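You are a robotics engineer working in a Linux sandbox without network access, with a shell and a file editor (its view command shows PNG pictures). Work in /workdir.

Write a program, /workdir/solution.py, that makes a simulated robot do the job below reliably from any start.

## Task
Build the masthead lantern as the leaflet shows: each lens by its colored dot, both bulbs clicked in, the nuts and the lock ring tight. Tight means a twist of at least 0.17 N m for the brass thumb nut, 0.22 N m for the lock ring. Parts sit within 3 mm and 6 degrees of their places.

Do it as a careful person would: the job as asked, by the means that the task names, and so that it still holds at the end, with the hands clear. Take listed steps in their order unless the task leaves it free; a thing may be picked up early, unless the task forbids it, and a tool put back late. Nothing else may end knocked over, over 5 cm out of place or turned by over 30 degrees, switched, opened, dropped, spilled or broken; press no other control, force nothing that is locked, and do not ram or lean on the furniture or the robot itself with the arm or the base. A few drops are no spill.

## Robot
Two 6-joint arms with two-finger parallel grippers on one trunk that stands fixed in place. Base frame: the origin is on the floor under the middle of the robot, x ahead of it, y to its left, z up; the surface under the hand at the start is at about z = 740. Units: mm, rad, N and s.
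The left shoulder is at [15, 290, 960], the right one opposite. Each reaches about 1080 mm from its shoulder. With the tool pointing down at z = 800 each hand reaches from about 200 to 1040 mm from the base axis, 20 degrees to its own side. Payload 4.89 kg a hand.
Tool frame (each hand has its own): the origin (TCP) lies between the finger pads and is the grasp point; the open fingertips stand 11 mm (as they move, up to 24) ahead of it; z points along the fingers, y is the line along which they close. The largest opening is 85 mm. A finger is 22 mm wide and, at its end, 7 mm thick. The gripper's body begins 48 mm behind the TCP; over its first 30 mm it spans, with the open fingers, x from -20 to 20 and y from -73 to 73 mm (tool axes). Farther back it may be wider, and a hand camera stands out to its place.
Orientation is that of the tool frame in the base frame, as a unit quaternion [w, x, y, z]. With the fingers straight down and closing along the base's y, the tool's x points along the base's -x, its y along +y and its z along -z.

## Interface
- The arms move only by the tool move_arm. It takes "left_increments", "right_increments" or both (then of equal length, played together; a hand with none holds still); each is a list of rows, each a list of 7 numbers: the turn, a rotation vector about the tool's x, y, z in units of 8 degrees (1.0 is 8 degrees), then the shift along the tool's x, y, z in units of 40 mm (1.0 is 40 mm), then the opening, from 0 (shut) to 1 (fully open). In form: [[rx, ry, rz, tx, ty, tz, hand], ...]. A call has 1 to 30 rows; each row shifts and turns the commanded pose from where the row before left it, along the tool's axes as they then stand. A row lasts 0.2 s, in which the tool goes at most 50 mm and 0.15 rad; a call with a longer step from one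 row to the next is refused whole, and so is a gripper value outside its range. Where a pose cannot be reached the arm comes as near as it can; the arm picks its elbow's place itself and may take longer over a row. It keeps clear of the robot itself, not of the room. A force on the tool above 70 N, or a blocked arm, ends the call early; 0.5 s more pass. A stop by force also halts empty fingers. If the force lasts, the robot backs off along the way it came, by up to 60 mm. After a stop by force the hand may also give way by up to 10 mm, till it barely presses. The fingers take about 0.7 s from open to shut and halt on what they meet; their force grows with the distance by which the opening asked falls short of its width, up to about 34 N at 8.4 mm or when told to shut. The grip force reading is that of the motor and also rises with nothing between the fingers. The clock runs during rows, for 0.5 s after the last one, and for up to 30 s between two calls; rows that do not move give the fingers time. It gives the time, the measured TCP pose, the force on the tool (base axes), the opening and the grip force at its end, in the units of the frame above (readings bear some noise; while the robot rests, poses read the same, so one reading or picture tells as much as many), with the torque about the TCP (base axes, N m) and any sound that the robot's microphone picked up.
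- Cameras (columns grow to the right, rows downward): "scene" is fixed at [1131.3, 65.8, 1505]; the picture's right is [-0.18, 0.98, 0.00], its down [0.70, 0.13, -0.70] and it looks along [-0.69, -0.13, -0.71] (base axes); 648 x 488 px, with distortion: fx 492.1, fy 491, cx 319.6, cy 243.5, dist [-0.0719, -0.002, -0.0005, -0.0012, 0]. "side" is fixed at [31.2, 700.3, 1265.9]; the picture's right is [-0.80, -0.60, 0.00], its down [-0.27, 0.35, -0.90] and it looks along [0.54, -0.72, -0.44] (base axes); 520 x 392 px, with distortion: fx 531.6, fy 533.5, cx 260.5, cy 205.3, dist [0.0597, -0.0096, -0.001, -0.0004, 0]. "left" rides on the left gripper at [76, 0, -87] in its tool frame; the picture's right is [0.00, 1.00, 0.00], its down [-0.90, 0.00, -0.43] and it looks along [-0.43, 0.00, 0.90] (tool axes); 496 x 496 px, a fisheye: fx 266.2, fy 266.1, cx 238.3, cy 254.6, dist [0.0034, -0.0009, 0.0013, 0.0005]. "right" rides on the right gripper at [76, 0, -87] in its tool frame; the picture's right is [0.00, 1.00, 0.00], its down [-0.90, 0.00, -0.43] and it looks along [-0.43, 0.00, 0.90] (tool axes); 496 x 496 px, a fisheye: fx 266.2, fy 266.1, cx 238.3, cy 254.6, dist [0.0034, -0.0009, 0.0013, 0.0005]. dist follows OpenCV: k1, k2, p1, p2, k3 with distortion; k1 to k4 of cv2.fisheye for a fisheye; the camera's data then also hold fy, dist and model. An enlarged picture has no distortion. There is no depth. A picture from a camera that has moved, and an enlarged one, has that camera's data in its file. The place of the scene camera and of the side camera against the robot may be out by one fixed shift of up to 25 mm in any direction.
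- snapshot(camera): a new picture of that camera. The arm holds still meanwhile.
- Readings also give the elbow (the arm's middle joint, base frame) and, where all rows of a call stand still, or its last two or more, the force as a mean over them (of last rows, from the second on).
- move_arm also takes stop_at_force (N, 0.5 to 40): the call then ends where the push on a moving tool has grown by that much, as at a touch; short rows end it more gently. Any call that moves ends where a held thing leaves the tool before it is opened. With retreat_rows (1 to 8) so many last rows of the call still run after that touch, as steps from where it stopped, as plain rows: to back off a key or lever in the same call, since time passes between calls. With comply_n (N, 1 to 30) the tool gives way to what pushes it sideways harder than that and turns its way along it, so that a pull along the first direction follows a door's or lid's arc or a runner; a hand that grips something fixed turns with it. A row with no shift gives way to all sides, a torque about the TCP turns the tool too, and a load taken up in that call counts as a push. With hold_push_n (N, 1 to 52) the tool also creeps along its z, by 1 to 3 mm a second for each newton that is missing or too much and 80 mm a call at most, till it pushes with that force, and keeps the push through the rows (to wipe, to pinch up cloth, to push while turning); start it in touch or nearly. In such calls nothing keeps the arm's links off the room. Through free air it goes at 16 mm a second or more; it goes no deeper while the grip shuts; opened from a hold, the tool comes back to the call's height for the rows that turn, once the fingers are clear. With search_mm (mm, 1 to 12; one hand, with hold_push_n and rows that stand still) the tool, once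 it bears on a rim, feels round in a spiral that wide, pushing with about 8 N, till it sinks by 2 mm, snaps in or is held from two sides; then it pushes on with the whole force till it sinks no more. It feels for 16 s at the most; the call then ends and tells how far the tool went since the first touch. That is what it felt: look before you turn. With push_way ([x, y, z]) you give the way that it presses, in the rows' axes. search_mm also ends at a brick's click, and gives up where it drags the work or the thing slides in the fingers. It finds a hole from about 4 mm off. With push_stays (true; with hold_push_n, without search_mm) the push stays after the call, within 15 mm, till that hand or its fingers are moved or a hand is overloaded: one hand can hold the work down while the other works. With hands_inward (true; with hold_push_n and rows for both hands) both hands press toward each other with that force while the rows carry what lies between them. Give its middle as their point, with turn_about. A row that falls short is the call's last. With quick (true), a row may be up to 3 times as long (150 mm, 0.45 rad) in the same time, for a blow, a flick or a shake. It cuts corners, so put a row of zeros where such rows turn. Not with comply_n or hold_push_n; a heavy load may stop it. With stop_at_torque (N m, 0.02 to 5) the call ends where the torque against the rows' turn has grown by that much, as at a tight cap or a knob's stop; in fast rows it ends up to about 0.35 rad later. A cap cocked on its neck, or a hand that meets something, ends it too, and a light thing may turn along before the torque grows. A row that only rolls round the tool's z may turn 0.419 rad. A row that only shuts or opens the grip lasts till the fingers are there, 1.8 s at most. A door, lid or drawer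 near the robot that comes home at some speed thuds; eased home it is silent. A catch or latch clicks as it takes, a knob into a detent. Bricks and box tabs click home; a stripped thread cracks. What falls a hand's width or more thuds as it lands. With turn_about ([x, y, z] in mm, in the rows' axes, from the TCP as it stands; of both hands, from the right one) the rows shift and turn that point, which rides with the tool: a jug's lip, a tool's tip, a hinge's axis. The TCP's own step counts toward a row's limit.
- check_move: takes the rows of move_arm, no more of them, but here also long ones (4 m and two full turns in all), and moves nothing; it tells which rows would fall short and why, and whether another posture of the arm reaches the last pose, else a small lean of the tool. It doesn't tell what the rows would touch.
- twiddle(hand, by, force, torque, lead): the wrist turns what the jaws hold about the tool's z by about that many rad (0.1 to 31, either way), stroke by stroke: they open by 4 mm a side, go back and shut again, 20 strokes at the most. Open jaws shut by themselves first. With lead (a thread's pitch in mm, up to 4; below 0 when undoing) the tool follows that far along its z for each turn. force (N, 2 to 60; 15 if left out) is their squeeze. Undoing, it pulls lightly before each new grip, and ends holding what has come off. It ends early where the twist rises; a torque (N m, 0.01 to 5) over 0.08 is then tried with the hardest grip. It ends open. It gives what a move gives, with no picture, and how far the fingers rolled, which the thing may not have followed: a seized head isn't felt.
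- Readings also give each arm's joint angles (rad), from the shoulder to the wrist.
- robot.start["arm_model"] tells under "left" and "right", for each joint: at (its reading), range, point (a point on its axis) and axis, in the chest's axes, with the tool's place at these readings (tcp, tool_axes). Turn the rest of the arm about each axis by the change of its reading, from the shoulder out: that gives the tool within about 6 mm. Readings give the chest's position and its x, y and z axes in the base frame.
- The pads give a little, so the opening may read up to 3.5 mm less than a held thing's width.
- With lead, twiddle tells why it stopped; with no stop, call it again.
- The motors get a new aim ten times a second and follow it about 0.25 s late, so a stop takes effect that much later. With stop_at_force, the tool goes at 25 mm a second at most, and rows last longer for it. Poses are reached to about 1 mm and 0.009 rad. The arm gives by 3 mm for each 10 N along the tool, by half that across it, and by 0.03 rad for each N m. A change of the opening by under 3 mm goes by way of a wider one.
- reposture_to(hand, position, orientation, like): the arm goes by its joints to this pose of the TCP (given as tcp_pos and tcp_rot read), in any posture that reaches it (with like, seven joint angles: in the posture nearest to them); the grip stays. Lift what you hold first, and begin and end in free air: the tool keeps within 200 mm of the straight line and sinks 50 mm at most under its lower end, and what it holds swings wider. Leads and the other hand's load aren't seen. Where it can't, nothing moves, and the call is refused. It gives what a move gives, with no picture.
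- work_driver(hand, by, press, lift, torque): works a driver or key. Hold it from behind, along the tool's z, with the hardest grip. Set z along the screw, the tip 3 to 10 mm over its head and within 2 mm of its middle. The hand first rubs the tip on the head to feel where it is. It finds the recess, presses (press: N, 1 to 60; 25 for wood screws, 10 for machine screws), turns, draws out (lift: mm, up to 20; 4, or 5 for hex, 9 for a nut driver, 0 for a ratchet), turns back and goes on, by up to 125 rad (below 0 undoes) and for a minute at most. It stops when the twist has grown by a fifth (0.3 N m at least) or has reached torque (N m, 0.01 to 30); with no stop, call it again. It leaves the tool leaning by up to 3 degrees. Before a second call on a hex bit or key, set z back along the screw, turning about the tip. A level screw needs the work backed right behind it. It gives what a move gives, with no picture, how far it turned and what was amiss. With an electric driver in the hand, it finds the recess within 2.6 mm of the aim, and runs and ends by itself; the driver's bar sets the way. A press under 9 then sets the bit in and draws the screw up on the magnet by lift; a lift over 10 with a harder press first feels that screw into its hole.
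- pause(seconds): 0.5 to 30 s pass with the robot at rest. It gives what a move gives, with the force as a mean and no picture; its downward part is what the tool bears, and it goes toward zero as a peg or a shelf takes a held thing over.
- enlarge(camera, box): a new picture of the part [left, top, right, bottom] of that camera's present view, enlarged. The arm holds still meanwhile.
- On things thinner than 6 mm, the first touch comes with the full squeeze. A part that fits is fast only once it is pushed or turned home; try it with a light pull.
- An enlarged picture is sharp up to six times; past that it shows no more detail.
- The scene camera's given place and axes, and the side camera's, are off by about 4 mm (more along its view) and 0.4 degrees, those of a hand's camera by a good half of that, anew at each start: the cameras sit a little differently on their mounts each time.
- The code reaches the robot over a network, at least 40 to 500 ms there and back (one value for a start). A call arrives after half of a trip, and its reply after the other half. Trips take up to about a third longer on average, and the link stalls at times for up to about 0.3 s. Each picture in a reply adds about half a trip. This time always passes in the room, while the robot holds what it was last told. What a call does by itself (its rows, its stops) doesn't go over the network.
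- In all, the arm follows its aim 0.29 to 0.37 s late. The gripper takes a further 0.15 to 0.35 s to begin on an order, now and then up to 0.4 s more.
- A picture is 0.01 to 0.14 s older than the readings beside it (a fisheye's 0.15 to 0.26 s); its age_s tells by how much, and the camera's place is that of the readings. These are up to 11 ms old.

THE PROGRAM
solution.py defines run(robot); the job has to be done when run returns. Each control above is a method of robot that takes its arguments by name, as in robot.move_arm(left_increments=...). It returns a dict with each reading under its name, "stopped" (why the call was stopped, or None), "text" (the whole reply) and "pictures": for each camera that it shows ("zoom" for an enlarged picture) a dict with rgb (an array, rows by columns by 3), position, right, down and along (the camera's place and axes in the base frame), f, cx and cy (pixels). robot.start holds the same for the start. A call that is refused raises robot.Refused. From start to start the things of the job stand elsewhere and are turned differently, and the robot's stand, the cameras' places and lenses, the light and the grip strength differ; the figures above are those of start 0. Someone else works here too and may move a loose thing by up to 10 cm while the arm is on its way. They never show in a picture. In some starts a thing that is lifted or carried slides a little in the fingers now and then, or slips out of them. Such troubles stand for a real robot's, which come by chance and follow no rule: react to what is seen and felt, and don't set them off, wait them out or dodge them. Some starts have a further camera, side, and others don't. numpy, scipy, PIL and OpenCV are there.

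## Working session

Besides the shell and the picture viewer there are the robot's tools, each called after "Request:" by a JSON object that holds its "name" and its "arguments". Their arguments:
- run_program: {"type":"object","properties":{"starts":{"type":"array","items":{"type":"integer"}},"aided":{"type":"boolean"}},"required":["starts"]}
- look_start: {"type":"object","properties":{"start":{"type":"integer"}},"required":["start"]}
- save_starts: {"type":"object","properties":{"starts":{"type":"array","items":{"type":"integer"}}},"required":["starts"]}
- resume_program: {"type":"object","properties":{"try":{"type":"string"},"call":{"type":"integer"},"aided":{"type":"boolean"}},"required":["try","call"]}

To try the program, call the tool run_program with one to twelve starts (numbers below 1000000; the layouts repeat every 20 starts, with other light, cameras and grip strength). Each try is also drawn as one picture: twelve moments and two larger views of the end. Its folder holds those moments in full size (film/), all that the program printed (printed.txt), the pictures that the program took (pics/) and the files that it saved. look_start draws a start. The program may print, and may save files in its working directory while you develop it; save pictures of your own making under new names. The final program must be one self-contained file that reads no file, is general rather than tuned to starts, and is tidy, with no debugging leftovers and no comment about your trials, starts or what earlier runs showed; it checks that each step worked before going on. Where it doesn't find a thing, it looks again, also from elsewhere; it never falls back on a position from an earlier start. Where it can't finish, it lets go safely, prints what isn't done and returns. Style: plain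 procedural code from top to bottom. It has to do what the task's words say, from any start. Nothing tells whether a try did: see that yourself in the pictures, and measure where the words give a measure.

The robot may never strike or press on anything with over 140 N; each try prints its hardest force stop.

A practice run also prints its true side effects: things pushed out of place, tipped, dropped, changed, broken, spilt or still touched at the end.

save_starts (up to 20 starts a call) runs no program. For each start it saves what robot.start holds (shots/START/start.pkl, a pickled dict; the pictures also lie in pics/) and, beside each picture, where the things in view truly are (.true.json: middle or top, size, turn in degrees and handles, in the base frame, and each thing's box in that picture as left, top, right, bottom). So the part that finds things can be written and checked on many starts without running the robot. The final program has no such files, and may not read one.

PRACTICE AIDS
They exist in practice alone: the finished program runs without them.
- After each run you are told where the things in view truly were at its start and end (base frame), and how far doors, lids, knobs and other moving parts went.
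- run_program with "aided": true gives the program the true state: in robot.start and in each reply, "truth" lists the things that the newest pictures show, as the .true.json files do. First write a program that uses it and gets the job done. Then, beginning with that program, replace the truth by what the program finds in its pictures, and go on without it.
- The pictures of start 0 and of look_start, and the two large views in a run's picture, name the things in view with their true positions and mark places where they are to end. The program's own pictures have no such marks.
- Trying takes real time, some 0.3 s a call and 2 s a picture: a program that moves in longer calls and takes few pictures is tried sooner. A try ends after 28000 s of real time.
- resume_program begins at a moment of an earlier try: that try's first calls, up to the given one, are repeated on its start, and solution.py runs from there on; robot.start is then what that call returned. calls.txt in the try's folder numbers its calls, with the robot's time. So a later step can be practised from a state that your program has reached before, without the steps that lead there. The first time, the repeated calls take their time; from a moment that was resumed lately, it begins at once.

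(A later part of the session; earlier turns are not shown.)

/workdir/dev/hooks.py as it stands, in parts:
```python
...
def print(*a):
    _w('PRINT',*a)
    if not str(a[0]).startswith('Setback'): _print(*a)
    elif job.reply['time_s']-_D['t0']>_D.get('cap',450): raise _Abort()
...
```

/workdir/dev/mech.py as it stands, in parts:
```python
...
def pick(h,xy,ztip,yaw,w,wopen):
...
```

Request:
{"name": "run_program", "arguments": {"starts": [47,72,78,100,101,102,103,104,105,109,110,111], "aided": true}}

```text
start 47: the program ran to its end; ended at 2786 s after 782 calls; force stops 0; side effects: none; picture: runs/028_start47/film.png
truly, at the start (base frame, mm): lantern base middle [612.0, 108.0, 779.0], turned -62.0 degrees; light screen middle [412.0, 216.0, 764.0], turned -103.0 degrees; light screen middle [697.0, -87.0, 764.0], turned -5.0 degrees; light screen middle [451.0, -99.0, 764.0], turned 124.0 degrees; red lens middle [534.0, 261.0, 764.0], turned -84.0 degrees; green lens middle [411.0, 471.0, 764.0], turned -153.0 degrees; white lens middle [441.0, 345.0, 764.0], turned 171.0 degrees; lantern deck middle [579.0, 404.0, 763.0], turned 130.0 degrees; seal ring middle [611.0, -61.0, 744.0], turned -173.0 degrees; lens dome middle [677.0, -293.0, 760.0], turned 131.0 degrees; wide bulb middle [675.0, -123.0, 758.0], turned -84.0 degrees; slim bulb middle [467.0, -290.0, 759.0], turned 111.0 degrees; brass thumb nut middle [428.0, -13.0, 748.0], turned 175.0 degrees; brass thumb nut middle [396.0, -66.0, 748.0], turned 124.0 degrees; brass thumb nut middle [452.0, -199.0, 748.0], turned -18.0 degrees; lock ring middle [792.0, -65.0, 752.0], turned 153.0 degrees
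truly, at the end (base frame, mm): lantern base middle [613.0, 107.0, 779.0], turned -64.0 degrees; light screen middle [610.0, 150.0, 778.0], turned 93.0 degrees; light screen middle [575.0, 89.0, 778.0], turned -155.0 degrees; light screen middle [644.0, 79.0, 778.0], turned -42.0 degrees; red lens middle [607.0, 63.0, 778.0], turned -97.0 degrees; green lens middle [574.0, 129.0, 778.0], turned 151.0 degrees; white lens middle [649.0, 125.0, 778.0], turned 28.0 degrees; lantern deck middle [613.0, 107.0, 825.0], turned -64.0 degrees; seal ring middle [614.0, 107.0, 836.0], turned 171.0 degrees; lens dome middle [613.0, 107.0, 860.0], turned 129.0 degrees; wide bulb middle [613.0, 107.0, 779.0], turned -117.0 degrees; slim bulb middle [613.0, 107.0, 851.0], turned 116.0 degrees; brass thumb nut middle [559.0, 81.0, 816.0], turned 124.0 degrees; brass thumb nut middle [609.0, 167.0, 816.0], turned 76.0 degrees; brass thumb nut middle [657.0, 67.0, 816.0], turned -35.0 degrees; lock ring middle [613.0, 107.0, 836.0], turned 140.0 degrees
The lantern is built.

start 72: the program ran to its end; ended at 2050 s after 704 calls; force stops 0; side effects: none; picture: runs/028_start72/film.png
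truly, at the start (base frame, mm): lantern base middle [628.0, 158.0, 779.0], turned 10.0 degrees; light screen middle [368.0, 105.0, 764.0], turned -138.0 degrees; light screen middle [416.0, 43.0, 764.0], turned -7.0 degrees; light screen middle [713.0, -120.0, 764.0], turned -35.0 degrees; red lens middle [474.0, 240.0, 764.0], turned 77.0 degrees; green lens middle [424.0, 490.0, 764.0], turned 179.0 degrees; white lens middle [488.0, 109.0, 764.0], turned 167.0 degrees; lantern deck middle [560.0, 433.0, 763.0], turned 156.0 degrees; seal ring middle [617.0, 18.0, 744.0], turned -99.0 degrees; lens dome middle [646.0, -60.0, 760.0], turned 168.0 degrees; wide bulb middle [656.0, -145.0, 758.0], turned 163.0 degrees; slim bulb middle [443.0, -146.0, 759.0], turned 0.0 degrees; brass thumb nut middle [414.0, 165.0, 748.0], turned 121.0 degrees; brass thumb nut middle [461.0, -28.0, 748.0], turned 153.0 degrees; brass thumb nut middle [393.0, -11.0, 748.0], turned -14.0 degrees; lock ring middle [637.0, -239.0, 752.0], turned -79.0 degrees
truly, at the end (base frame, mm): lantern base middle [626.0, 159.0, 779.0], turned 10.0 degrees; light screen middle [662.0, 181.0, 778.0], turned 33.0 degrees; light screen middle [634.0, 118.0, 778.0], turned -80.0 degrees; light screen middle [585.0, 167.0, 778.0], turned 169.0 degrees; red lens middle [667.0, 141.0, 778.0], turned -23.0 degrees; green lens middle [595.0, 127.0, 778.0], turned -136.0 degrees; white lens middle [619.0, 199.0, 778.0], turned 100.0 degrees; lantern deck middle [626.0, 159.0, 825.0], turned 10.0 degrees; seal ring middle [626.0, 159.0, 836.0], turned -54.0 degrees; lens dome middle [627.0, 159.0, 860.0], turned 169.0 degrees; wide bulb middle [626.0, 159.0, 779.0], turned 162.0 degrees; slim bulb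 middle [626.0, 159.0, 851.0], turned 1.0 degrees; brass thumb nut middle [567.0, 171.0, 816.0], turned 125.0 degrees; brass thumb nut middle [677.0, 191.0, 816.0], turned 130.0 degrees; brass thumb nut middle [637.0, 100.0, 816.0], turned -37.0 degrees; lock ring middle [626.0, 159.0, 836.0], turned 153.0 degrees
The lantern is built.

start 78: the program ran to its end; ended at 2040 s after 652 calls; force stops 0; side effects: none; picture: runs/028_start78/film.png
truly, at the start (base frame, mm): lantern base middle [598.0, 148.0, 779.0], turned -65.0 degrees; light screen middle [337.0, -187.0, 764.0], turned -63.0 degrees; light screen middle [319.0, 140.0, 764.0], turned -128.0 degrees; light screen middle [620.0, -236.0, 764.0], turned -69.0 degrees; red lens middle [551.0, 328.0, 764.0], turned 115.0 degrees; green lens middle [321.0, 223.0, 764.0], turned 17.0 degrees; white lens middle [417.0, 238.0, 764.0], turned 114.0 degrees; lantern deck middle [473.0, 484.0, 763.0], turned 138.0 degrees; seal ring middle [690.0, -2.0, 744.0], turned 118.0 degrees; lens dome middle [589.0, -84.0, 760.0], turned 37.0 degrees; wide bulb middle [392.0, -191.0, 758.0], turned -3.0 degrees; slim bulb middle [381.0, -279.0, 759.0], turned -41.0 degrees; brass thumb nut middle [468.0, 87.0, 748.0], turned -97.0 degrees; brass thumb nut middle [410.0, -66.0, 748.0], turned -102.0 degrees; brass thumb nut middle [334.0, -147.0, 748.0], turned -54.0 degrees; lock ring middle [688.0, -132.0, 752.0], turned -105.0 degrees
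truly, at the end (base frame, mm): lantern base middle [597.0, 150.0, 779.0], turned -66.0 degrees; light screen middle [627.0, 121.0, 778.0], turned -43.0 degrees; light screen middle [558.0, 132.0, 778.0], turned -155.0 degrees; light screen middle [596.0, 192.0, 778.0], turned 92.0 degrees; red lens middle [589.0, 105.0, 778.0], turned -98.0 degrees; green lens middle [559.0, 174.0, 778.0], turned 148.0 degrees; white lens middle [635.0, 166.0, 778.0], turned 24.0 degrees; lantern deck middle [596.0, 150.0, 825.0], turned -65.0 degrees; seal ring middle [597.0, 150.0, 836.0], turned 118.0 degrees; lens dome middle [597.0, 150.0, 860.0], turned 35.0 degrees; wide bulb middle [597.0, 150.0, 779.0], turned -3.0 degrees; slim bulb middle [596.0, 150.0, 851.0], turned -38.0 degrees; brass thumb nut middle [542.0, 125.0, 816.0], turned -132.0 degrees; brass thumb nut middle [640.0, 109.0, 816.0], turned -115.0 degrees; brass thumb nut middle [595.0, 210.0, 816.0], turned -75.0 degrees; lock ring middle [596.0, 150.0, 836.0], turned -119.0 degrees
The lantern is built.

start 100: the program ran to its end; ended at 2127 s after 739 calls; force stops 0; side effects: none; picture: runs/028_start100/film.png
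truly, at the start (base frame, mm): lantern base middle [544.0, 50.0, 779.0], turned -157.0 degrees; light screen middle [541.0, -196.0, 778.0], turned 93.0 degrees; light screen middle [453.0, -112.0, 764.0], turned 86.0 degrees; light screen middle [633.0, -398.0, 764.0], turned -27.0 degrees; red lens middle [519.0, 232.0, 764.0], turned -40.0 degrees; green lens middle [475.0, 331.0, 764.0], turned -30.0 degrees; white lens middle [400.0, 220.0, 764.0], turned -145.0 degrees; lantern deck middle [667.0, 307.0, 763.0], turned -122.0 degrees; seal ring middle [679.0, -121.0, 744.0], turned -118.0 degrees; lens dome middle [626.0, -223.0, 760.0], turned -101.0 degrees; wide bulb middle [481.0, -278.0, 758.0], turned -8.0 degrees; slim bulb middle [385.0, -392.0, 759.0], turned 91.0 degrees; brass thumb nut middle [367.0, -98.0, 748.0], turned 107.0 degrees; brass thumb nut middle [404.0, -150.0, 748.0], turned -15.0 degrees; brass thumb nut middle [422.0, -305.0, 748.0], turned 76.0 degrees; lock ring middle [635.0, -316.0, 752.0], turned -149.0 degrees
truly, at the end (base frame, mm): lantern base middle [542.0, 51.0, 779.0], turned -155.0 degrees; light screen middle [584.0, 53.0, 778.0], turned 3.0 degrees; light screen middle [514.0, 20.0, 778.0], turned -132.0 degrees; light screen middle [523.0, 90.0, 778.0], turned 115.0 degrees; red lens middle [497.0, 58.0, 778.0], turned 172.0 degrees; green lens middle [566.0, 90.0, 778.0], turned 58.0 degrees; white lens middle [559.0, 15.0, 778.0], turned -65.0 degrees; lantern deck middle [542.0, 52.0, 825.0], turned -155.0 degrees; seal ring middle [541.0, 52.0, 836.0], turned -83.0 degrees; lens dome middle [541.0, 52.0, 860.0], turned -85.0 degrees; wide bulb middle [542.0, 51.0, 779.0], turned 84.0 degrees; slim bulb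 middle [542.0, 52.0, 851.0], turned 95.0 degrees; brass thumb nut middle [502.0, 7.0, 816.0], turned 86.0 degrees; brass thumb nut middle [602.0, 54.0, 816.0], turned -3.0 degrees; brass thumb nut middle [516.0, 105.0, 816.0], turned 52.0 degrees; lock ring middle [542.0, 52.0, 836.0], turned -162.0 degrees
The lantern is built.

start 101: the program ran to its end; ended at 2108 s after 817 calls; force stops 0; side effects: none; picture: runs/028_start101/film.png
truly, at the start (base frame, mm): lantern base middle [582.0, 196.0, 779.0], turned 14.0 degrees; light screen middle [568.0, 47.0, 764.0], turned 169.0 degrees; light screen middle [406.0, 212.0, 764.0], turned 30.0 degrees; light screen middle [435.0, 72.0, 764.0], turned 58.0 degrees; red lens middle [532.0, 325.0, 764.0], turned -112.0 degrees; green lens middle [358.0, 423.0, 764.0], turned -15.0 degrees; white lens middle [394.0, 306.0, 764.0], turned 164.0 degrees; lantern deck middle [475.0, 463.0, 763.0], turned -87.0 degrees; seal ring middle [647.0, -9.0, 744.0], turned 82.0 degrees; lens dome middle [537.0, -283.0, 760.0], turned -92.0 degrees; wide bulb middle [357.0, -47.0, 758.0], turned -147.0 degrees; slim bulb middle [490.0, -196.0, 759.0], turned 7.0 degrees; brass thumb nut middle [462.0, -22.0, 748.0], turned 83.0 degrees; brass thumb nut middle [427.0, -132.0, 748.0], turned -128.0 degrees; brass thumb nut middle [375.0, 34.0, 748.0], turned 141.0 degrees; lock ring middle [647.0, -134.0, 752.0], turned -124.0 degrees
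truly, at the end (base frame, mm): lantern base middle [580.0, 197.0, 779.0], turned 12.0 degrees; light screen middle [615.0, 221.0, 778.0], turned 35.0 degrees; light screen middle [539.0, 204.0, 778.0], turned 171.0 degrees; light screen middle [589.0, 155.0, 778.0], turned -78.0 degrees; red lens middle [622.0, 180.0, 778.0], turned -21.0 degrees; green lens middle [549.0, 164.0, 778.0], turned -134.0 degrees; white lens middle [572.0, 236.0, 778.0], turned 101.0 degrees; lantern deck middle [580.0, 197.0, 825.0], turned 11.0 degrees; seal ring middle [580.0, 196.0, 836.0], turned 108.0 degrees; lens dome middle [581.0, 197.0, 860.0], turned -99.0 degrees; wide bulb middle [580.0, 197.0, 779.0], turned -149.0 degrees; slim bulb middle [580.0, 197.0, 851.0], turned 6.0 degrees; brass thumb nut middle [592.0, 138.0, 816.0], turned 57.0 degrees; brass thumb nut middle [521.0, 208.0, 816.0], turned -158.0 degrees; brass thumb nut middle [630.0, 230.0, 816.0], turned 108.0 degrees; lock ring middle [580.0, 197.0, 836.0], turned 129.0 degrees
The lantern is built.

start 102: the program ran to its end; ended at 2046 s after 710 calls; force stops 0; side effects: none; picture: runs/028_start102/film.png
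truly, at the start (base frame, mm): lantern base middle [514.0, 80.0, 779.0], turned 61.0 degrees; light screen middle [721.0, 23.0, 772.0], turned 89.0 degrees; light screen middle [351.0, 77.0, 764.0], turned -9.0 degrees; light screen middle [407.0, -197.0, 764.0], turned 52.0 degrees; red lens middle [533.0, 209.0, 764.0], turned 95.0 degrees; green lens middle [429.0, 415.0, 764.0], turned 171.0 degrees; white lens middle [368.0, 240.0, 764.0], turned 163.0 degrees; lantern deck middle [590.0, 346.0, 763.0], turned 69.0 degrees; seal ring middle [709.0, 31.0, 744.0], turned -150.0 degrees; lens dome middle [387.0, -266.0, 760.0], turned -103.0 degrees; wide bulb middle [467.0, -227.0, 758.0], turned 94.0 degrees; slim bulb middle [584.0, -358.0, 759.0], turned 6.0 degrees; brass thumb nut middle [385.0, 26.0, 748.0], turned -88.0 degrees; brass thumb nut middle [385.0, -110.0, 748.0], turned -104.0 degrees; brass thumb nut middle [429.0, -132.0, 748.0], turned -93.0 degrees; lock ring middle [675.0, -260.0, 752.0], turned 48.0 degrees
truly, at the end (base frame, mm): lantern base middle [518.0, 79.0, 779.0], turned 59.0 degrees; light screen middle [484.0, 53.0, 778.0], turned -144.0 degrees; light screen middle [554.0, 58.0, 778.0], turned -31.0 degrees; light screen middle [524.0, 122.0, 778.0], turned 81.0 degrees; red lens middle [558.0, 98.0, 778.0], turned 25.0 degrees; green lens middle [521.0, 34.0, 778.0], turned -86.0 degrees; white lens middle [483.0, 100.0, 778.0], turned 149.0 degrees; lantern deck middle [518.0, 79.0, 825.0], turned 59.0 degrees; seal ring middle [518.0, 78.0, 836.0], turned -148.0 degrees; lens dome middle [519.0, 79.0, 860.0], turned -102.0 degrees; wide bulb middle [518.0, 79.0, 779.0], turned 92.0 degrees; slim bulb middle [518.0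, 79.0, 851.0], turned 8.0 degrees; brass thumb nut middle [570.0, 49.0, 816.0], turned -110.0 degrees; brass thumb nut middle [470.0, 43.0, 816.0], turned -144.0 degrees; brass thumb nut middle [526.0, 139.0, 816.0], turned -116.0 degrees; lock ring middle [518.0, 79.0, 836.0], turned 38.0 degrees
The lantern is built.

start 103: the program ran to its end; ended at 1875 s after 691 calls; force stops 0; side effects: none; picture: runs/028_start103/film.png
truly, at the start (base frame, mm): lantern base middle [516.0, 61.0, 779.0], turned -101.0 degrees; light screen middle [361.0, -210.0, 764.0], turned -83.0 degrees; light screen middle [727.0, -198.0, 764.0], turned 62.0 degrees; light screen middle [420.0, -331.0, 764.0], turned -112.0 degrees; red lens middle [690.0, 131.0, 764.0], turned -86.0 degrees; green lens middle [484.0, 383.0, 764.0], turned 144.0 degrees; white lens middle [394.0, 225.0, 764.0], turned -145.0 degrees; lantern deck middle [650.0, 396.0, 763.0], turned -163.0 degrees; seal ring middle [643.0, -153.0, 744.0], turned 3.0 degrees; lens dome middle [721.0, -12.0, 760.0], turned 68.0 degrees; wide bulb middle [467.0, -321.0, 758.0], turned 33.0 degrees; slim bulb middle [596.0, -259.0, 759.0], turned 10.0 degrees; brass thumb nut middle [393.0, 1.0, 748.0], turned -131.0 degrees; brass thumb nut middle [361.0, -134.0, 748.0], turned -146.0 degrees; brass thumb nut middle [372.0, -251.0, 748.0], turned -49.0 degrees; lock ring middle [622.0, -325.0, 752.0], turned -73.0 degrees
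truly, at the end (base frame, mm): lantern base middle [514.0, 61.0, 779.0], turned -98.0 degrees; light screen middle [524.0, 20.0, 778.0], turned -76.0 degrees; light screen middle [472.0, 67.0, 778.0], turned 171.0 degrees; light screen middle [536.0, 97.0, 778.0], turned 59.0 degrees; red lens middle [483.0, 27.0, 778.0], turned -132.0 degrees; green lens middle [495.0, 101.0, 778.0], turned 115.0 degrees; white lens middle [554.0, 54.0, 778.0], turned -9.0 degrees; lantern deck middle [514.0, 61.0, 825.0], turned -99.0 degrees; seal ring middle [514.0, 61.0, 836.0], turned 6.0 degrees; lens dome middle [515.0, 61.0, 860.0], turned 71.0 degrees; wide bulb middle [514.0, 61.0, 779.0], turned 36.0 degrees; slim bulb middle [514.0, 61.0, 851.0], turned 15.0 degrees; brass thumb nut middle [454.0, 69.0, 816.0], turned -154.0 degrees; brass thumb nut middle [545.0, 112.0, 816.0], turned 159.0 degrees; brass thumb nut middle [528.0, 2.0, 816.0], turned -71.0 degrees; lock ring middle [514.0, 61.0, 836.0], turned 170.0 degrees
The lantern is built.

start 104: the program ran to its end; ended at 2168 s after 732 calls; force stops 0; side effects: none; picture: runs/028_start104/film.png
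truly, at the start (base frame, mm): lantern base middle [391.0, 91.0, 779.0], turned 175.0 degrees; light screen middle [440.0, -67.0, 764.0], turned 180.0 degrees; light screen middle [345.0, -194.0, 764.0], turned -60.0 degrees; light screen middle [425.0, -168.0, 751.0], turned -154.0 degrees; red lens middle [443.0, 228.0, 764.0], turned -26.0 degrees; green lens middle [390.0, 439.0, 764.0], turned -80.0 degrees; white lens middle [345.0, 293.0, 764.0], turned 95.0 degrees; lantern deck middle [600.0, 334.0, 763.0], turned 0.0 degrees; seal ring middle [581.0, -23.0, 744.0], turned 8.0 degrees; lens dome middle [612.0, -379.0, 760.0], turned 73.0 degrees; wide bulb middle [629.0, -166.0, 758.0], turned 111.0 degrees; slim bulb middle [479.0, -349.0, 759.0], turned 91.0 degrees; brass thumb nut middle [305.0, -52.0, 748.0], turned 123.0 degrees; brass thumb nut middle [377.0, -168.0, 748.0], turned -1.0 degrees; brass thumb nut middle [328.0, -121.0, 748.0], turned -164.0 degrees; lock ring middle [646.0, -245.0, 752.0], turned -9.0 degrees
truly, at the end (base frame, mm): lantern base middle [392.0, 89.0, 779.0], turned 176.0 degrees; light screen middle [352.0, 76.0, 778.0], turned -162.0 degrees; light screen middle [396.0, 132.0, 778.0], turned 86.0 degrees; light screen middle [430.0, 70.0, 778.0], turned -26.0 degrees; red lens middle [358.0, 117.0, 778.0], turned 142.0 degrees; green lens middle [432.0, 111.0, 778.0], turned 30.0 degrees; white lens middle [390.0, 48.0, 778.0], turned -94.0 degrees; lantern deck middle [392.0, 89.0, 825.0], turned 176.0 degrees; seal ring middle [392.0, 89.0, 836.0], turned 10.0 degrees; lens dome middle [392.0, 89.0, 860.0], turned 70.0 degrees; wide bulb middle [392.0, 89.0, 779.0], turned 148.0 degrees; slim bulb middle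 [392.0, 89.0, 851.0], turned 93.0 degrees; brass thumb nut middle [397.0, 149.0, 816.0], turned 113.0 degrees; brass thumb nut middle [446.0, 62.0, 816.0], turned -23.0 degrees; brass thumb nut middle [335.0, 71.0, 816.0], turned 170.0 degrees; lock ring middle [392.0, 89.0, 836.0], turned -18.0 degrees
The lantern is built.

start 105: the program ran to its end; ended at 1914 s after 667 calls; force stops 0; side effects: none; picture: runs/028_start105/film.png
truly, at the start (base frame, mm): lantern base middle [543.0, 239.0, 779.0], turned 177.0 degrees; light screen middle [305.0, 117.0, 764.0], turned 45.0 degrees; light screen middle [307.0, -137.0, 764.0], turned 90.0 degrees; light screen middle [484.0, 106.0, 764.0], turned -5.0 degrees; red lens middle [484.0, 375.0, 764.0], turned 54.0 degrees; green lens middle [427.0, 490.0, 764.0], turned 60.0 degrees; white lens middle [346.0, 234.0, 764.0], turned 169.0 degrees; lantern deck middle [631.0, 472.0, 763.0], turned -17.0 degrees; seal ring middle [615.0, 57.0, 744.0], turned -105.0 degrees; lens dome middle [367.0, -145.0, 760.0], turned 62.0 degrees; wide bulb middle [581.0, -17.0, 758.0], turned -51.0 degrees; slim bulb middle [421.0, -69.0, 759.0], turned 25.0 degrees; brass thumb nut middle [423.0, 181.0, 748.0], turned -95.0 degrees; brass thumb nut middle [357.0, 58.0, 748.0], turned -66.0 degrees; brass thumb nut middle [391.0, 4.0, 748.0], turned -23.0 degrees; lock ring middle [654.0, -203.0, 752.0], turned -86.0 degrees
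truly, at the end (base frame, mm): lantern base middle [546.0, 243.0, 779.0], turned 171.0 degrees; light screen middle [551.0, 285.0, 778.0], turned 81.0 degrees; light screen middle [582.0, 220.0, 778.0], turned -31.0 degrees; light screen middle [504.0, 232.0, 778.0], turned -167.0 degrees; red lens middle [513.0, 273.0, 778.0], turned 138.0 degrees; green lens middle [587.0, 262.0, 778.0], turned 25.0 degrees; white lens middle [540.0, 202.0, 778.0], turned -97.0 degrees; lantern deck middle [546.0, 242.0, 825.0], turned 172.0 degrees; seal ring middle [545.0, 243.0, 836.0], turned -110.0 degrees; lens dome middle [545.0, 242.0, 860.0], turned 58.0 degrees; wide bulb middle [546.0, 243.0, 779.0], turned -57.0 degrees; slim bulb middle [546.0, 242.0, 851.0], turned 21.0 degrees; brass thumb nut middle [597.0, 211.0, 816.0], turned -107.0 degrees; brass thumb nut middle [555.0, 302.0, 816.0], turned -99.0 degrees; brass thumb nut middle [487.0, 228.0, 816.0], turned -54.0 degrees; lock ring middle [546.0, 242.0, 836.0], turned -98.0 degrees
The lantern is built.

start 109: the program ran to its end; ended at 2295 s after 800 calls; force stops 0; side effects: none; picture: runs/028_start109/film.png
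truly, at the start (base frame, mm): lantern base middle [500.0, 187.0, 779.0], turned 14.0 degrees; light screen middle [661.0, -57.0, 764.0], turned 109.0 degrees; light screen middle [602.0, -217.0, 764.0], turned 177.0 degrees; light screen middle [536.0, -266.0, 764.0], turned 81.0 degrees; red lens middle [342.0, 312.0, 764.0], turned -81.0 degrees; green lens middle [337.0, 446.0, 764.0], turned -173.0 degrees; white lens middle [334.0, 203.0, 764.0], turned 161.0 degrees; lantern deck middle [474.0, 471.0, 763.0], turned 157.0 degrees; seal ring middle [582.0, 22.0, 744.0], turned -67.0 degrees; lens dome middle [673.0, 81.0, 760.0], turned -33.0 degrees; wide bulb middle [418.0, -34.0, 758.0], turned 86.0 degrees; slim bulb middle [392.0, -214.0, 759.0], turned -36.0 degrees; brass thumb nut middle [471.0, 70.0, 748.0], turned -88.0 degrees; brass thumb nut middle [341.0, 83.0, 748.0], turned -48.0 degrees; brass thumb nut middle [368.0, -1.0, 748.0], turned -46.0 degrees; lock ring middle [616.0, -148.0, 752.0], turned -29.0 degrees
truly, at the end (base frame, mm): lantern base middle [497.0, 186.0, 779.0], turned 2.0 degrees; light screen middle [458.0, 200.0, 778.0], turned 160.0 degrees; light screen middle [500.0, 143.0, 778.0], turned -88.0 degrees; light screen middle [536.0, 203.0, 778.0], turned 23.0 degrees; red lens middle [536.0, 163.0, 778.0], turned -31.0 degrees; green lens middle [461.0, 158.0, 778.0], turned -144.0 degrees; white lens middle [496.0, 226.0, 778.0], turned 92.0 degrees; lantern deck middle [497.0, 186.0, 825.0], turned 3.0 degrees; seal ring middle [497.0, 186.0, 836.0], turned -110.0 degrees; lens dome middle [498.0, 186.0, 860.0], turned -46.0 degrees; wide bulb middle [497.0, 186.0, 779.0], turned 74.0 degrees; slim bulb middle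 [497.0, 186.0, 851.0], turned -46.0 degrees; brass thumb nut middle [552.0, 211.0, 816.0], turned 178.0 degrees; brass thumb nut middle [441.0, 206.0, 816.0], turned -51.0 degrees; brass thumb nut middle [500.0, 126.0, 816.0], turned -54.0 degrees; lock ring middle [497.0, 186.0, 836.0], turned -48.0 degrees
The lantern is built.

start 110: the program ran to its end; ended at 2252 s after 756 calls; force stops 0; side effects: none; picture: runs/028_start110/film.png
truly, at the start (base frame, mm): lantern base middle [502.0, 86.0, 779.0], turned -90.0 degrees; light screen middle [306.0, -156.0, 764.0], turned -31.0 degrees; light screen middle [360.0, -7.0, 764.0], turned 136.0 degrees; light screen middle [359.0, -252.0, 764.0], turned 50.0 degrees; red lens middle [430.0, 217.0, 764.0], turned 60.0 degrees; green lens middle [280.0, 250.0, 764.0], turned -176.0 degrees; white lens middle [337.0, 263.0, 764.0], turned -5.0 degrees; lantern deck middle [481.0, 451.0, 763.0], turned 179.0 degrees; seal ring middle [626.0, 45.0, 744.0], turned -79.0 degrees; lens dome middle [317.0, 88.0, 760.0], turned -141.0 degrees; wide bulb middle [409.0, -318.0, 758.0], turned 172.0 degrees; slim bulb middle [403.0, -357.0, 759.0], turned -45.0 degrees; brass thumb nut middle [344.0, -23.0, 748.0], turned 23.0 degrees; brass thumb nut middle [345.0, -75.0, 748.0], turned 10.0 degrees; brass thumb nut middle [297.0, -106.0, 748.0], turned 89.0 degrees; lock ring middle [592.0, -229.0, 752.0], turned 84.0 degrees
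truly, at the end (base frame, mm): lantern base middle [501.0, 85.0, 779.0], turned -92.0 degrees; light screen middle [459.0, 87.0, 778.0], turned 177.0 degrees; light screen middle [519.0, 123.0, 778.0], turned 65.0 degrees; light screen middle [515.0, 45.0, 778.0], turned -70.0 degrees; red lens middle [474.0, 48.0, 778.0], turned -126.0 degrees; green lens middle [477.0, 123.0, 778.0], turned 122.0 degrees; white lens middle [542.0, 82.0, 778.0], turned -4.0 degrees; lantern deck middle [500.0, 85.0, 825.0], turned -93.0 degrees; seal ring middle [500.0, 85.0, 836.0], turned -13.0 degrees; lens dome middle [499.0, 85.0, 860.0], turned -140.0 degrees; wide bulb middle [501.0, 85.0, 779.0], turned 101.0 degrees; slim bulb middle [500.0, 85.0, 851.0], turned -47.0 degrees; brass thumb nut middle [521.0, 28.0, 816.0], turned -29.0 degrees; brass thumb nut middle [526.0, 139.0, 816.0], turned -38.0 degrees; brass thumb nut middle [441.0, 87.0, 816.0], turned 63.0 degrees; lock ring middle [500.0, 85.0, 836.0], turned 59.0 degrees
The lantern is built.

start 111: the program ran to its end; ended at 2119 s after 684 calls; force stops 0; side effects: none; picture: runs/028_start111/film.png
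truly, at the start (base frame, mm): lantern base middle [624.0, 90.0, 779.0], turned 99.0 degrees; light screen middle [350.0, -258.0, 764.0], turned 58.0 degrees; light screen middle [647.0, -351.0, 764.0], turned -124.0 degrees; light screen middle [493.0, -15.0, 764.0], turned -5.0 degrees; red lens middle [491.0, 217.0, 764.0], turned -170.0 degrees; green lens middle [405.0, 306.0, 764.0], turned -104.0 degrees; white lens middle [448.0, 85.0, 764.0], turned -127.0 degrees; lantern deck middle [667.0, 371.0, 763.0], turned -30.0 degrees; seal ring middle [741.0, -70.0, 744.0], turned 139.0 degrees; lens dome middle [733.0, -185.0, 760.0], turned -18.0 degrees; wide bulb middle [601.0, -230.0, 749.0], turned -104.0 degrees; slim bulb middle [586.0, -338.0, 759.0], turned 51.0 degrees; brass thumb nut middle [392.0, -138.0, 748.0], turned -22.0 degrees; brass thumb nut middle [468.0, -143.0, 748.0], turned -4.0 degrees; brass thumb nut middle [445.0, -198.0, 748.0], turned -137.0 degrees; lock ring middle [648.0, -253.0, 752.0], turned 15.0 degrees
truly, at the end (base frame, mm): lantern base middle [624.0, 90.0, 779.0], turned 106.0 degrees; light screen middle [598.0, 123.0, 778.0], turned 128.0 degrees; light screen middle [619.0, 47.0, 778.0], turned -97.0 degrees; light screen middle [664.0, 101.0, 778.0], turned 17.0 degrees; red lens middle [639.0, 133.0, 778.0], turned 71.0 degrees; green lens middle [659.0, 60.0, 778.0], turned -40.0 degrees; white lens middle [584.0, 79.0, 778.0], turned -164.0 degrees; lantern deck middle [624.0, 89.0, 825.0], turned 107.0 degrees; seal ring middle [624.0, 90.0, 836.0], turned 145.0 degrees; lens dome middle [624.0, 90.0, 860.0], turned -24.0 degrees; wide bulb middle [624.0, 90.0, 779.0], turned -177.0 degrees; slim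 bulb middle [624.0, 89.0, 851.0], turned 73.0 degrees; brass thumb nut middle [587.0, 137.0, 816.0], turned -40.0 degrees; brass thumb nut middle [682.0, 106.0, 816.0], turned -25.0 degrees; brass thumb nut middle [617.0, 30.0, 816.0], turned -123.0 degrees; lock ring middle [624.0, 89.0, 836.0], turned -111.0 degrees
The lantern is built.
```

```bash
cd /workdir; grep -H MARGIN runs/028*/log.txt | sed 's/runs.028_start//; s/.log.txt:MARGIN//'; ./sm 028 | cut -c1-160; grep -h -o "heard[^;]*" runs/028*/log.txt | sort | uniq -c
```

```text
100 True g31 z835.1 undone -68 | 0.06S -30 | 0.13S -19 | 0.17S -12 | 0.21S -5
100 True g30 z832.0 undone -74 | 0.06S -49 | 0.13S -35 | 0.17S -29 | 0.21S -21
100 True g31 z832.0 undone -57 | 0.06S -55 | 0.13S -48 | 0.17S -40 | 0.21S -34
101 True g28 z833.8 undone -76 | 0.06S -31 | 0.13S -18 | 0.17S -19 | 0.21S -11
101 True g28 z835.5 undone -53 | 0.06S -29 | 0.13S -18 | 0.17S -11 | 0.21S -7
101 True g27 z832.6 undone -68 | 0.06S -61 | 0.13S -39 | 0.17S -35 | 0.21S -32
102 True g23 z832.2 undone -75 | 0.06S -37 | 0.13S -15 | 0.17S -10 | 0.21S -4
102 True g23 z832.3 undone -75 | 0.06S -34 | 0.13S -17 | 0.17S -12 | 0.21S -5
102 True g23 z832.9 undone -0 | 0.06S -1 | 0.13S -1 | 0.17S -1 | 0.21S -1
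103 True g30 z837.6 undone -69 | 0.06S -30 | 0.13S -19 | 0.17S -13 | 0.21S -8
103 True g30 z838.6 undone -71 | 0.06S -31 | 0.13S -17 | 0.17S -13 | 0.21S -9
103 True g30 z832.5 undone -1 | 0.06S -1 | 0.13S -1 | 0.17S -1 | 0.21S -1
104 True g36 z837.6 undone -72 | 0.06S -27 | 0.13S -18 | 0.17S -14 | 0.21S -8
104 True g36 z837.6 undone -72 | 0.06S -33 | 0.13S -19 | 0.17S -15 | 0.21S -11
104 True g35 z833.5 undone -72 | 0.06S -31 | 0.13S -17 | 0.17S -12 | 0.21S -10
105 True g33 z832.8 undone -74 | 0.06S -29 | 0.13S -18 | 0.17S -12 | 0.21S -6
105 True g33 z832.2 undone -75 | 0.06S -49 | 0.13S -22 | 0.17S -16 | 0.21S -9
105 True g32 z832.3 undone -58 | 0.06S -56 | 0.13S -47 | 0.17S -40 | 0.21S -34
109 True g22 z832.5 undone -77 | 0.06S -34 | 0.13S -21 | 0.17S -14 | 0.21S -9
109 True g22 z831.9 undone -63 | 0.06S -37 | 0.13S -22 | 0.17S -16 | 0.21S -11
109 True g22 z831.4 undone -65 | 0.06S -47 | 0.13S -33 | 0.17S -26 | 0.21S -20
110 True g21 z832.2 undone -77 | 0.06S -34 | 0.13S -17 | 0.17S -11 | 0.21S -6
110 True g21 z831.9 undone -37 | 0.06S -39 | 0.13S -39 | 0.17S -39 | 0.21S -39
110 True g21 z832.6 undone -74 | 0.06S -67 | 0.13S -56 | 0.17S -48 | 0.21S -41
111 True g27 z832.8 undone -75 | 0.06S -30 | 0.13S -18 | 0.17S -15 | 0.21S -8
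111 True g26 z832.2 undone -75 | 0.06S -35 | 0.13S -12 | 0.17S -9 | 0.21S -7
111 True g26 z834.0 undone -74 | 0.06S -32 | 0.13S -17 | 0.17S -14 | 0.21S -8
47 True g20 z832.1 undone -73 | 0.06S -43 | 0.13S -29 | 0.17S -22 | 0.21S -19
47 True g21 z832.0 undone -37 | 0.06S -38 | 0.13S -32 | 0.17S -26 | 0.21- -10
47 True g21 z832.7 undone -1 | 0.06S -1 | 0.13S -1 | 0.17S -1 | 0.21S -1
72 True g36 z835.5 undone -74 | 0.06S -29 | 0.13S -17 | 0.17S -12 | 0.21S -10
72 True g36 z837.2 undone -60 | 0.06S -28 | 0.13S -17 | 0.17S -12 | 0.21S -7
72 True g36 z832.9 undone -40 | 0.06S -39 | 0.13S -28 | 0.17S -27 | 0.21S -26
78 True g21 z832.1 undone -75 | 0.06S -50 | 0.13S -39 | 0.17S -32 | 0.21S -26
78 True g21 z832.3 undone -75 | 0.06S -51 | 0.13S -36 | 0.17S -27 | 0.21S -22
78 True g21 z832.5 undone -59 | 0.06S -57 | 0.13S -43 | 0.17S -37 | 0.21S -31
== 028_start100 END t 2126.5 cpu 61
  1: the screen was wedged.
  10: the fingers did not close on the nut.
  15: The lantern is built.
== 028_start101 END t 2107.5 cpu 62
  7: the deck does not go down on its seat.
  15: The lantern is built.
== 028_start102 END t 2046.1 cpu 56
  1: the screen was wedged.
  6: the white lens is not where it was seen.
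  8: the nut slipped out of the fingers.
  8: the left arm was stopped: stopped in row 2 (left hand): the held thing left the tool; the commanded pose is now the measured 
  15: The lantern is built.
== 028_start103 END t 1874.7 cpu 54
  7: the deck slipped out of the fingers.
  9: the fingers did not close on the nut.
  15: The lantern is built.
== 028_start104 END t 2167.4 cpu 59
  14: the fingers did not close on the lock ring.
  15: The lantern is built.
== 028_start105 END t 1913.9 cpu 56
  1: the screen was wedged.
  15: The lantern is built.
== 028_start109 END t 2295.2 cpu 64
  3: the screen has slid in the fingers.
  3: the screen slipped out of the fingers.
  7: the deck does not go down on its seat.
  15: The lantern is built.
== 028_start110 END t 2251.6 cpu 56
  8: the nut slipped out of the fingers.
  10: the nut slipped out of the fingers.
  15: The lantern is built.
== 028_start111 END t 2119.2 cpu 53
  15: The lantern is built.
== 028_start47 END t 2785.4 cpu 54
  3: the screen has slid in the fingers.
  9: the nut slipped out of the fingers.
  15: The lantern is built.
== 028_start72 END t 2050.4 cpu 54
  15: The lantern is built.
== 028_start78 END t 2039.8 cpu 54
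  15: The lantern is built.
      1 heard: pop']
     25 heard: snap']
      2 heard: thud']
```

```bash
cd /workdir; f=$(grep -l "heard: pop" runs/028*/log.txt); echo $f; grep -B12 -A22 "heard: pop" $f | grep -v -E "FIT|VIEW|servo" | cut -c1-190; grep -H -B2 -A3 "heard: thud" runs/028*/log.txt | grep -v -E "FIT|VIEW" | cut -c1-230; grep -l "heard: pop" runs/02[0-7]*/log.txt
```

```text
runs/028_start72/log.txt
TILTED slim bulb -4.7
570 t1715 insert/insert/move l [622.7 159.2 916.1] y-0.0 F [-0.8, -0.1, -0.4] Mz -0.02 w 16.1  
571 t1716 insert/approach/move l [622.7 158.9 901.2] y-0.0 F [0.6, -0.2, -0.3] Mz -0.02 w 16.1  
573 t1720 insert/insert/press l [623.7 158.9 876.7] y-0.1 F [-0.5, -2.1, 9.8] Mz -0.01 w 16.1  
574 t1722 insert/draw_out/move l [623.8 159.  877.2] y-0.0 F [2.7, -3.4, -3.8] Mz 0.04 w 16.1  ['heard: snap']
575 t1725 insert/draw_out/move l [623.2 159.5 917.7] y-0.1 F [0.7, 0.5, -0.2] Mz 0.01 w 16.1  ['heard: pop']
576 t1727 line_up/travel/move l [626.7 159.  915.7] y-0.1 F [0.0, 0.5, 0.0] Mz 0.0 w 16.1  
581 t1731 insert/insert/move l [627.4 160.2 914.3] y0.5 F [-0.1, -0.1, -0.7] Mz 0.03 w 16.1  
582 t1733 insert/approach/move l [626.6 159.1 902. ] y-0.1 F [-1.0, -0.2, 0.0] Mz 0.01 w 16.1  
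runs/028_start110/log.txt-414 t718 fetch/pick_up/move l [344.3 -75.9 782.3] y-15.1 F [0.9, 0.2, -0.9] Mz -0.01 w 24.1  
runs/028_start110/log.txt:415 t721 line_up/travel/move l [443.7  83.4 896.1] y-0.5 F [0.0, -0.8, -0.4] Mz 0.02 w 0.2 STOP stopped in row 10 (left hand): the held thing left the tool; the commanded pose is now the measured one ['he
runs/028_start110/log.txt-   MOVED brass thumb nut [344.0, -76.0, 763.0] 10.0 -> [412.0, 30.0, 748.0] 17.0 0
runs/028_start110/log.txt-PRINT Setback: the nut slipped out of the fingers.
runs/028_start110/log.txt-416 t724 look_down/travel/move l [420.  -76.6 926.6] y0.1 F [0.3, 0.3, -1.1] Mz 0.04 w 0.2  
--
runs/028_start47/log.txt-484 t1251 fetch/pick_up/move l [397.3 -66.1 782. ] y-44.9 F [0.2, 1.1, -1.1] Mz -0.02 w 23.6  
runs/028_start47/log.txt:485 t1254 line_up/travel/move l [604.2  68.9 898.3] y-0.7 F [-1.5, -0.4, 1.3] Mz 0.01 w 0.1 STOP stopped in row 11 (left hand): the held thing left the tool; the commanded pose is now the measured one ['he
runs/028_start47/log.txt-   MOVED brass thumb nut [397.0, -66.0, 763.0] 124.0 -> [483.0, -9.0, 748.0] 138.0 0
runs/028_start47/log.txt-PRINT Setback: the nut slipped out of the fingers.
runs/028_start47/log.txt-486 t1257 look_down/travel/move l [471.3 -64.4 924.9] y-0.2 F [0.3, 0.6, 0.0] Mz 0.02 w 0.1  
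```

```bash
cd /workdir; python3 - <<'EOF'
import re,glob,numpy as np
num=lambda s:np.array([float(x) for x in re.findall(r'-?\d+\.?\d*',s)])
n=0
for f in sorted(glob.glob('runs/01[5-9]*/log.txt')+glob.glob('runs/02*/log.txt')):
    n+=1
    L=open(f).read().split('\n');lan=None;pick=None
    for i,l in enumerate(L):
        m=re.search(r"track_lantern.* q\S+ \[([^\]]*)\]",l)
        if m: lan=num(m[1])
        m=re.match(r'\d+ t(\d+) \S*set_opening\S* . \[([^\]]*)\]',l)
        if m: pick=(int(m[1]),num(m[2]))
        if 'slipped out' in l:
            st=[x for x in L[max(0,i-8):i] if re.match(r'\d+ t\d+',x)][-1]
            m=re.match(r'\d+ t(\d+) (\S*) . \[([^\]]*)\]',st);row=re.search(r'row (\d+)',st)
            mv=[x for x in L[max(0,i-8):i] if 'MOVED' in x]
            land=num(re.search(r'-> \[([^\]]*)\]',mv[-1])[1]) if mv else None
            at=num(m[3])
            print(f[5:-8],l[19:31],m[2][-22:],'dt',int(m[1])-pick[0],'row',row and row[1],'pick-lan %.0f'%np.linalg.norm((pick[1]-lan)[:2]) if lan is not None else '','stop: xy %.0f z %.0f'%(np.linalg.norm((at-pick[1])[:2]),at[2]-pick[1][2]),'land: from pick %.0f from lan %.0f z %.0f tilt %s'%(np.linalg.norm((land-pick[1])[:2]),np.linalg.norm((land-lan)[:2]) if lan is not None else -1,land[2],mv[-1].split()[-1]) if land is not None else '')
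print(n)
EOF
```

```text
016_start23 nut slipped  line_up/travel/move dt 5 row 11 pick-lan 248 stop: xy 221 z 124 land: from pick 91 from lan 161 z 748 tilt 0
016_start26 nut slipped  line_up/travel/move dt 4 row 9 pick-lan 228 stop: xy 159 z 118 land: from pick 57 from lan 173 z 748 tilt 0
020_start46 nut slipped  line_up/travel/move dt 5 row 8 pick-lan 228 stop: xy 130 z 112 land: from pick 91 from lan 291 z 752 tilt 90
020_start52 screen slipp line_up/travel/move dt 6 row 13 pick-lan 268 stop: xy 111 z 81 land: from pick 52 from lan 216 z 764 tilt 0
020_start53 screen slipp line_up/travel/move dt 6 row 11 pick-lan 392 stop: xy 94 z 79 land: from pick 44 from lan 353 z 744 tilt 90
021_start41 nut slipped  line_up/travel/move dt 5 row 8 pick-lan 249 stop: xy 119 z 104 land: from pick 4 from lan 251 z 748 tilt 0
021_start52 screen slipp line_up/travel/move dt 5 row 9 pick-lan 263 stop: xy 60 z 81 land: from pick 63 from lan 201 z 744 tilt 90
021_start69 deck slipped line_up/travel/move dt 6 row 7 pick-lan 285 stop: xy 59 z 87 land: from pick 2 from lan 286 z 763 tilt 0
022_start47 deck slipped line_up/travel/move dt 7 row 8 pick-lan 298 stop: xy 52 z 88 land: from pick 4 from lan 298 z 763 tilt 0
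022_start60 nut slipped  put_down/travel/move dt 14 row None pick-lan 224 stop: xy 95 z -91 land: from pick 1161 from lan 1334 z 8 tilt 2
022_start61 deck slipped line_up/travel/move dt 7 row 11 pick-lan 288 stop: xy 99 z 107 land: from pick 34 from lan 253 z 763 tilt 0
022_start61 deck slipped line_up/travel/move dt 6 row 8 pick-lan 254 stop: xy 68 z 99 land: from pick 7 from lan 253 z 763 tilt 0
022_start61 nut slipped  put_down/travel/move dt 12 row 15 pick-lan 237 stop: xy 189 z -38 land: from pick 169 from lan 200 z 751 tilt 39
022_start63 nut slipped  put_down/travel/move dt 14 row None pick-lan 214 stop: xy 394 z -92 land: from pick 836 from lan 743 z 12 tilt 90
023_start62 nut slipped  hand_over/travel/move dt 4 row 6  stop: xy 13 z 78 land: from pick 32 from lan -1 z 752 tilt 90
023_start68 nut slipped  put_down/travel/move dt 14 row None  stop: xy 318 z -92 land: from pick 408 from lan -1 z 748 tilt 180
025_start110 screen slipp line_up/travel/move dt 6 row 9 pick-lan 369 stop: xy 58 z 79 land: from pick 64 from lan 310 z 744 tilt 90
025_start47 seal slipped line_up/travel/move dt 7 row 9 pick-lan 170 stop: xy 104 z 154 land: from pick 10 from lan 160 z 744 tilt 0
025_start76 nut slipped  fetch/pick_up/move dt 3 row None pick-lan 209 stop: xy 0 z 16 
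026_start109 nut slipped  line_up/travel/move dt 5 row 8 pick-lan 226 stop: xy 127 z 121 land: from pick 7 from lan 219 z 748 tilt 0
026_start110 screen slipp line_up/travel/move dt 4 row 8 pick-lan 371 stop: xy 39 z 79 land: from pick 35 from lan 393 z 744 tilt 90
026_start76 nut slipped  fetch/pick_up/move dt 3 row None pick-lan 265 stop: xy 0 z 16 
026_start76 nut slipped  line_up/travel/move dt 5 row 7 pick-lan 209 stop: xy 86 z 106 land: from pick 80 from lan 184 z 752 tilt 90
027_start110 deck slipped line_up/travel/move dt 5 row 9 pick-lan 362 stop: xy 109 z 102 land: from pick 2 from lan 361 z 763 tilt 0
027_start76 screen slipp line_up/travel/move dt 5 row 7 pick-lan 362 stop: xy 110 z 84 land: from pick 33 from lan 394 z 744 tilt 90
028_start102 nut slipped  fetch/pick_up/move dt 3 row None pick-lan 145 stop: xy 1 z 16 
028_start103 deck slipped line_up/travel/move dt 5 row 9 pick-lan 361 stop: xy 110 z 100 land: from pick 8 from lan 359 z 763 tilt 0
028_start109 screen slipp line_up/travel/move dt 6 row 11 pick-lan 304 stop: xy 204 z 100 land: from pick 45 from lan 267 z 744 tilt 90
028_start110 nut slipped  line_up/travel/move dt 5 row 10 pick-lan 227 stop: xy 187 z 129 land: from pick 125 from lan 107 z 748 tilt 0
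028_start110 nut slipped  line_up/travel/move dt 5 row 7 pick-lan 105 stop: xy 66 z 131 land: from pick 2 from lan 104 z 748 tilt 0
028_start47 nut slipped  line_up/travel/move dt 7 row 11 pick-lan 278 stop: xy 248 z 131 land: from pick 104 from lan 175 z 748 tilt 0
88
```

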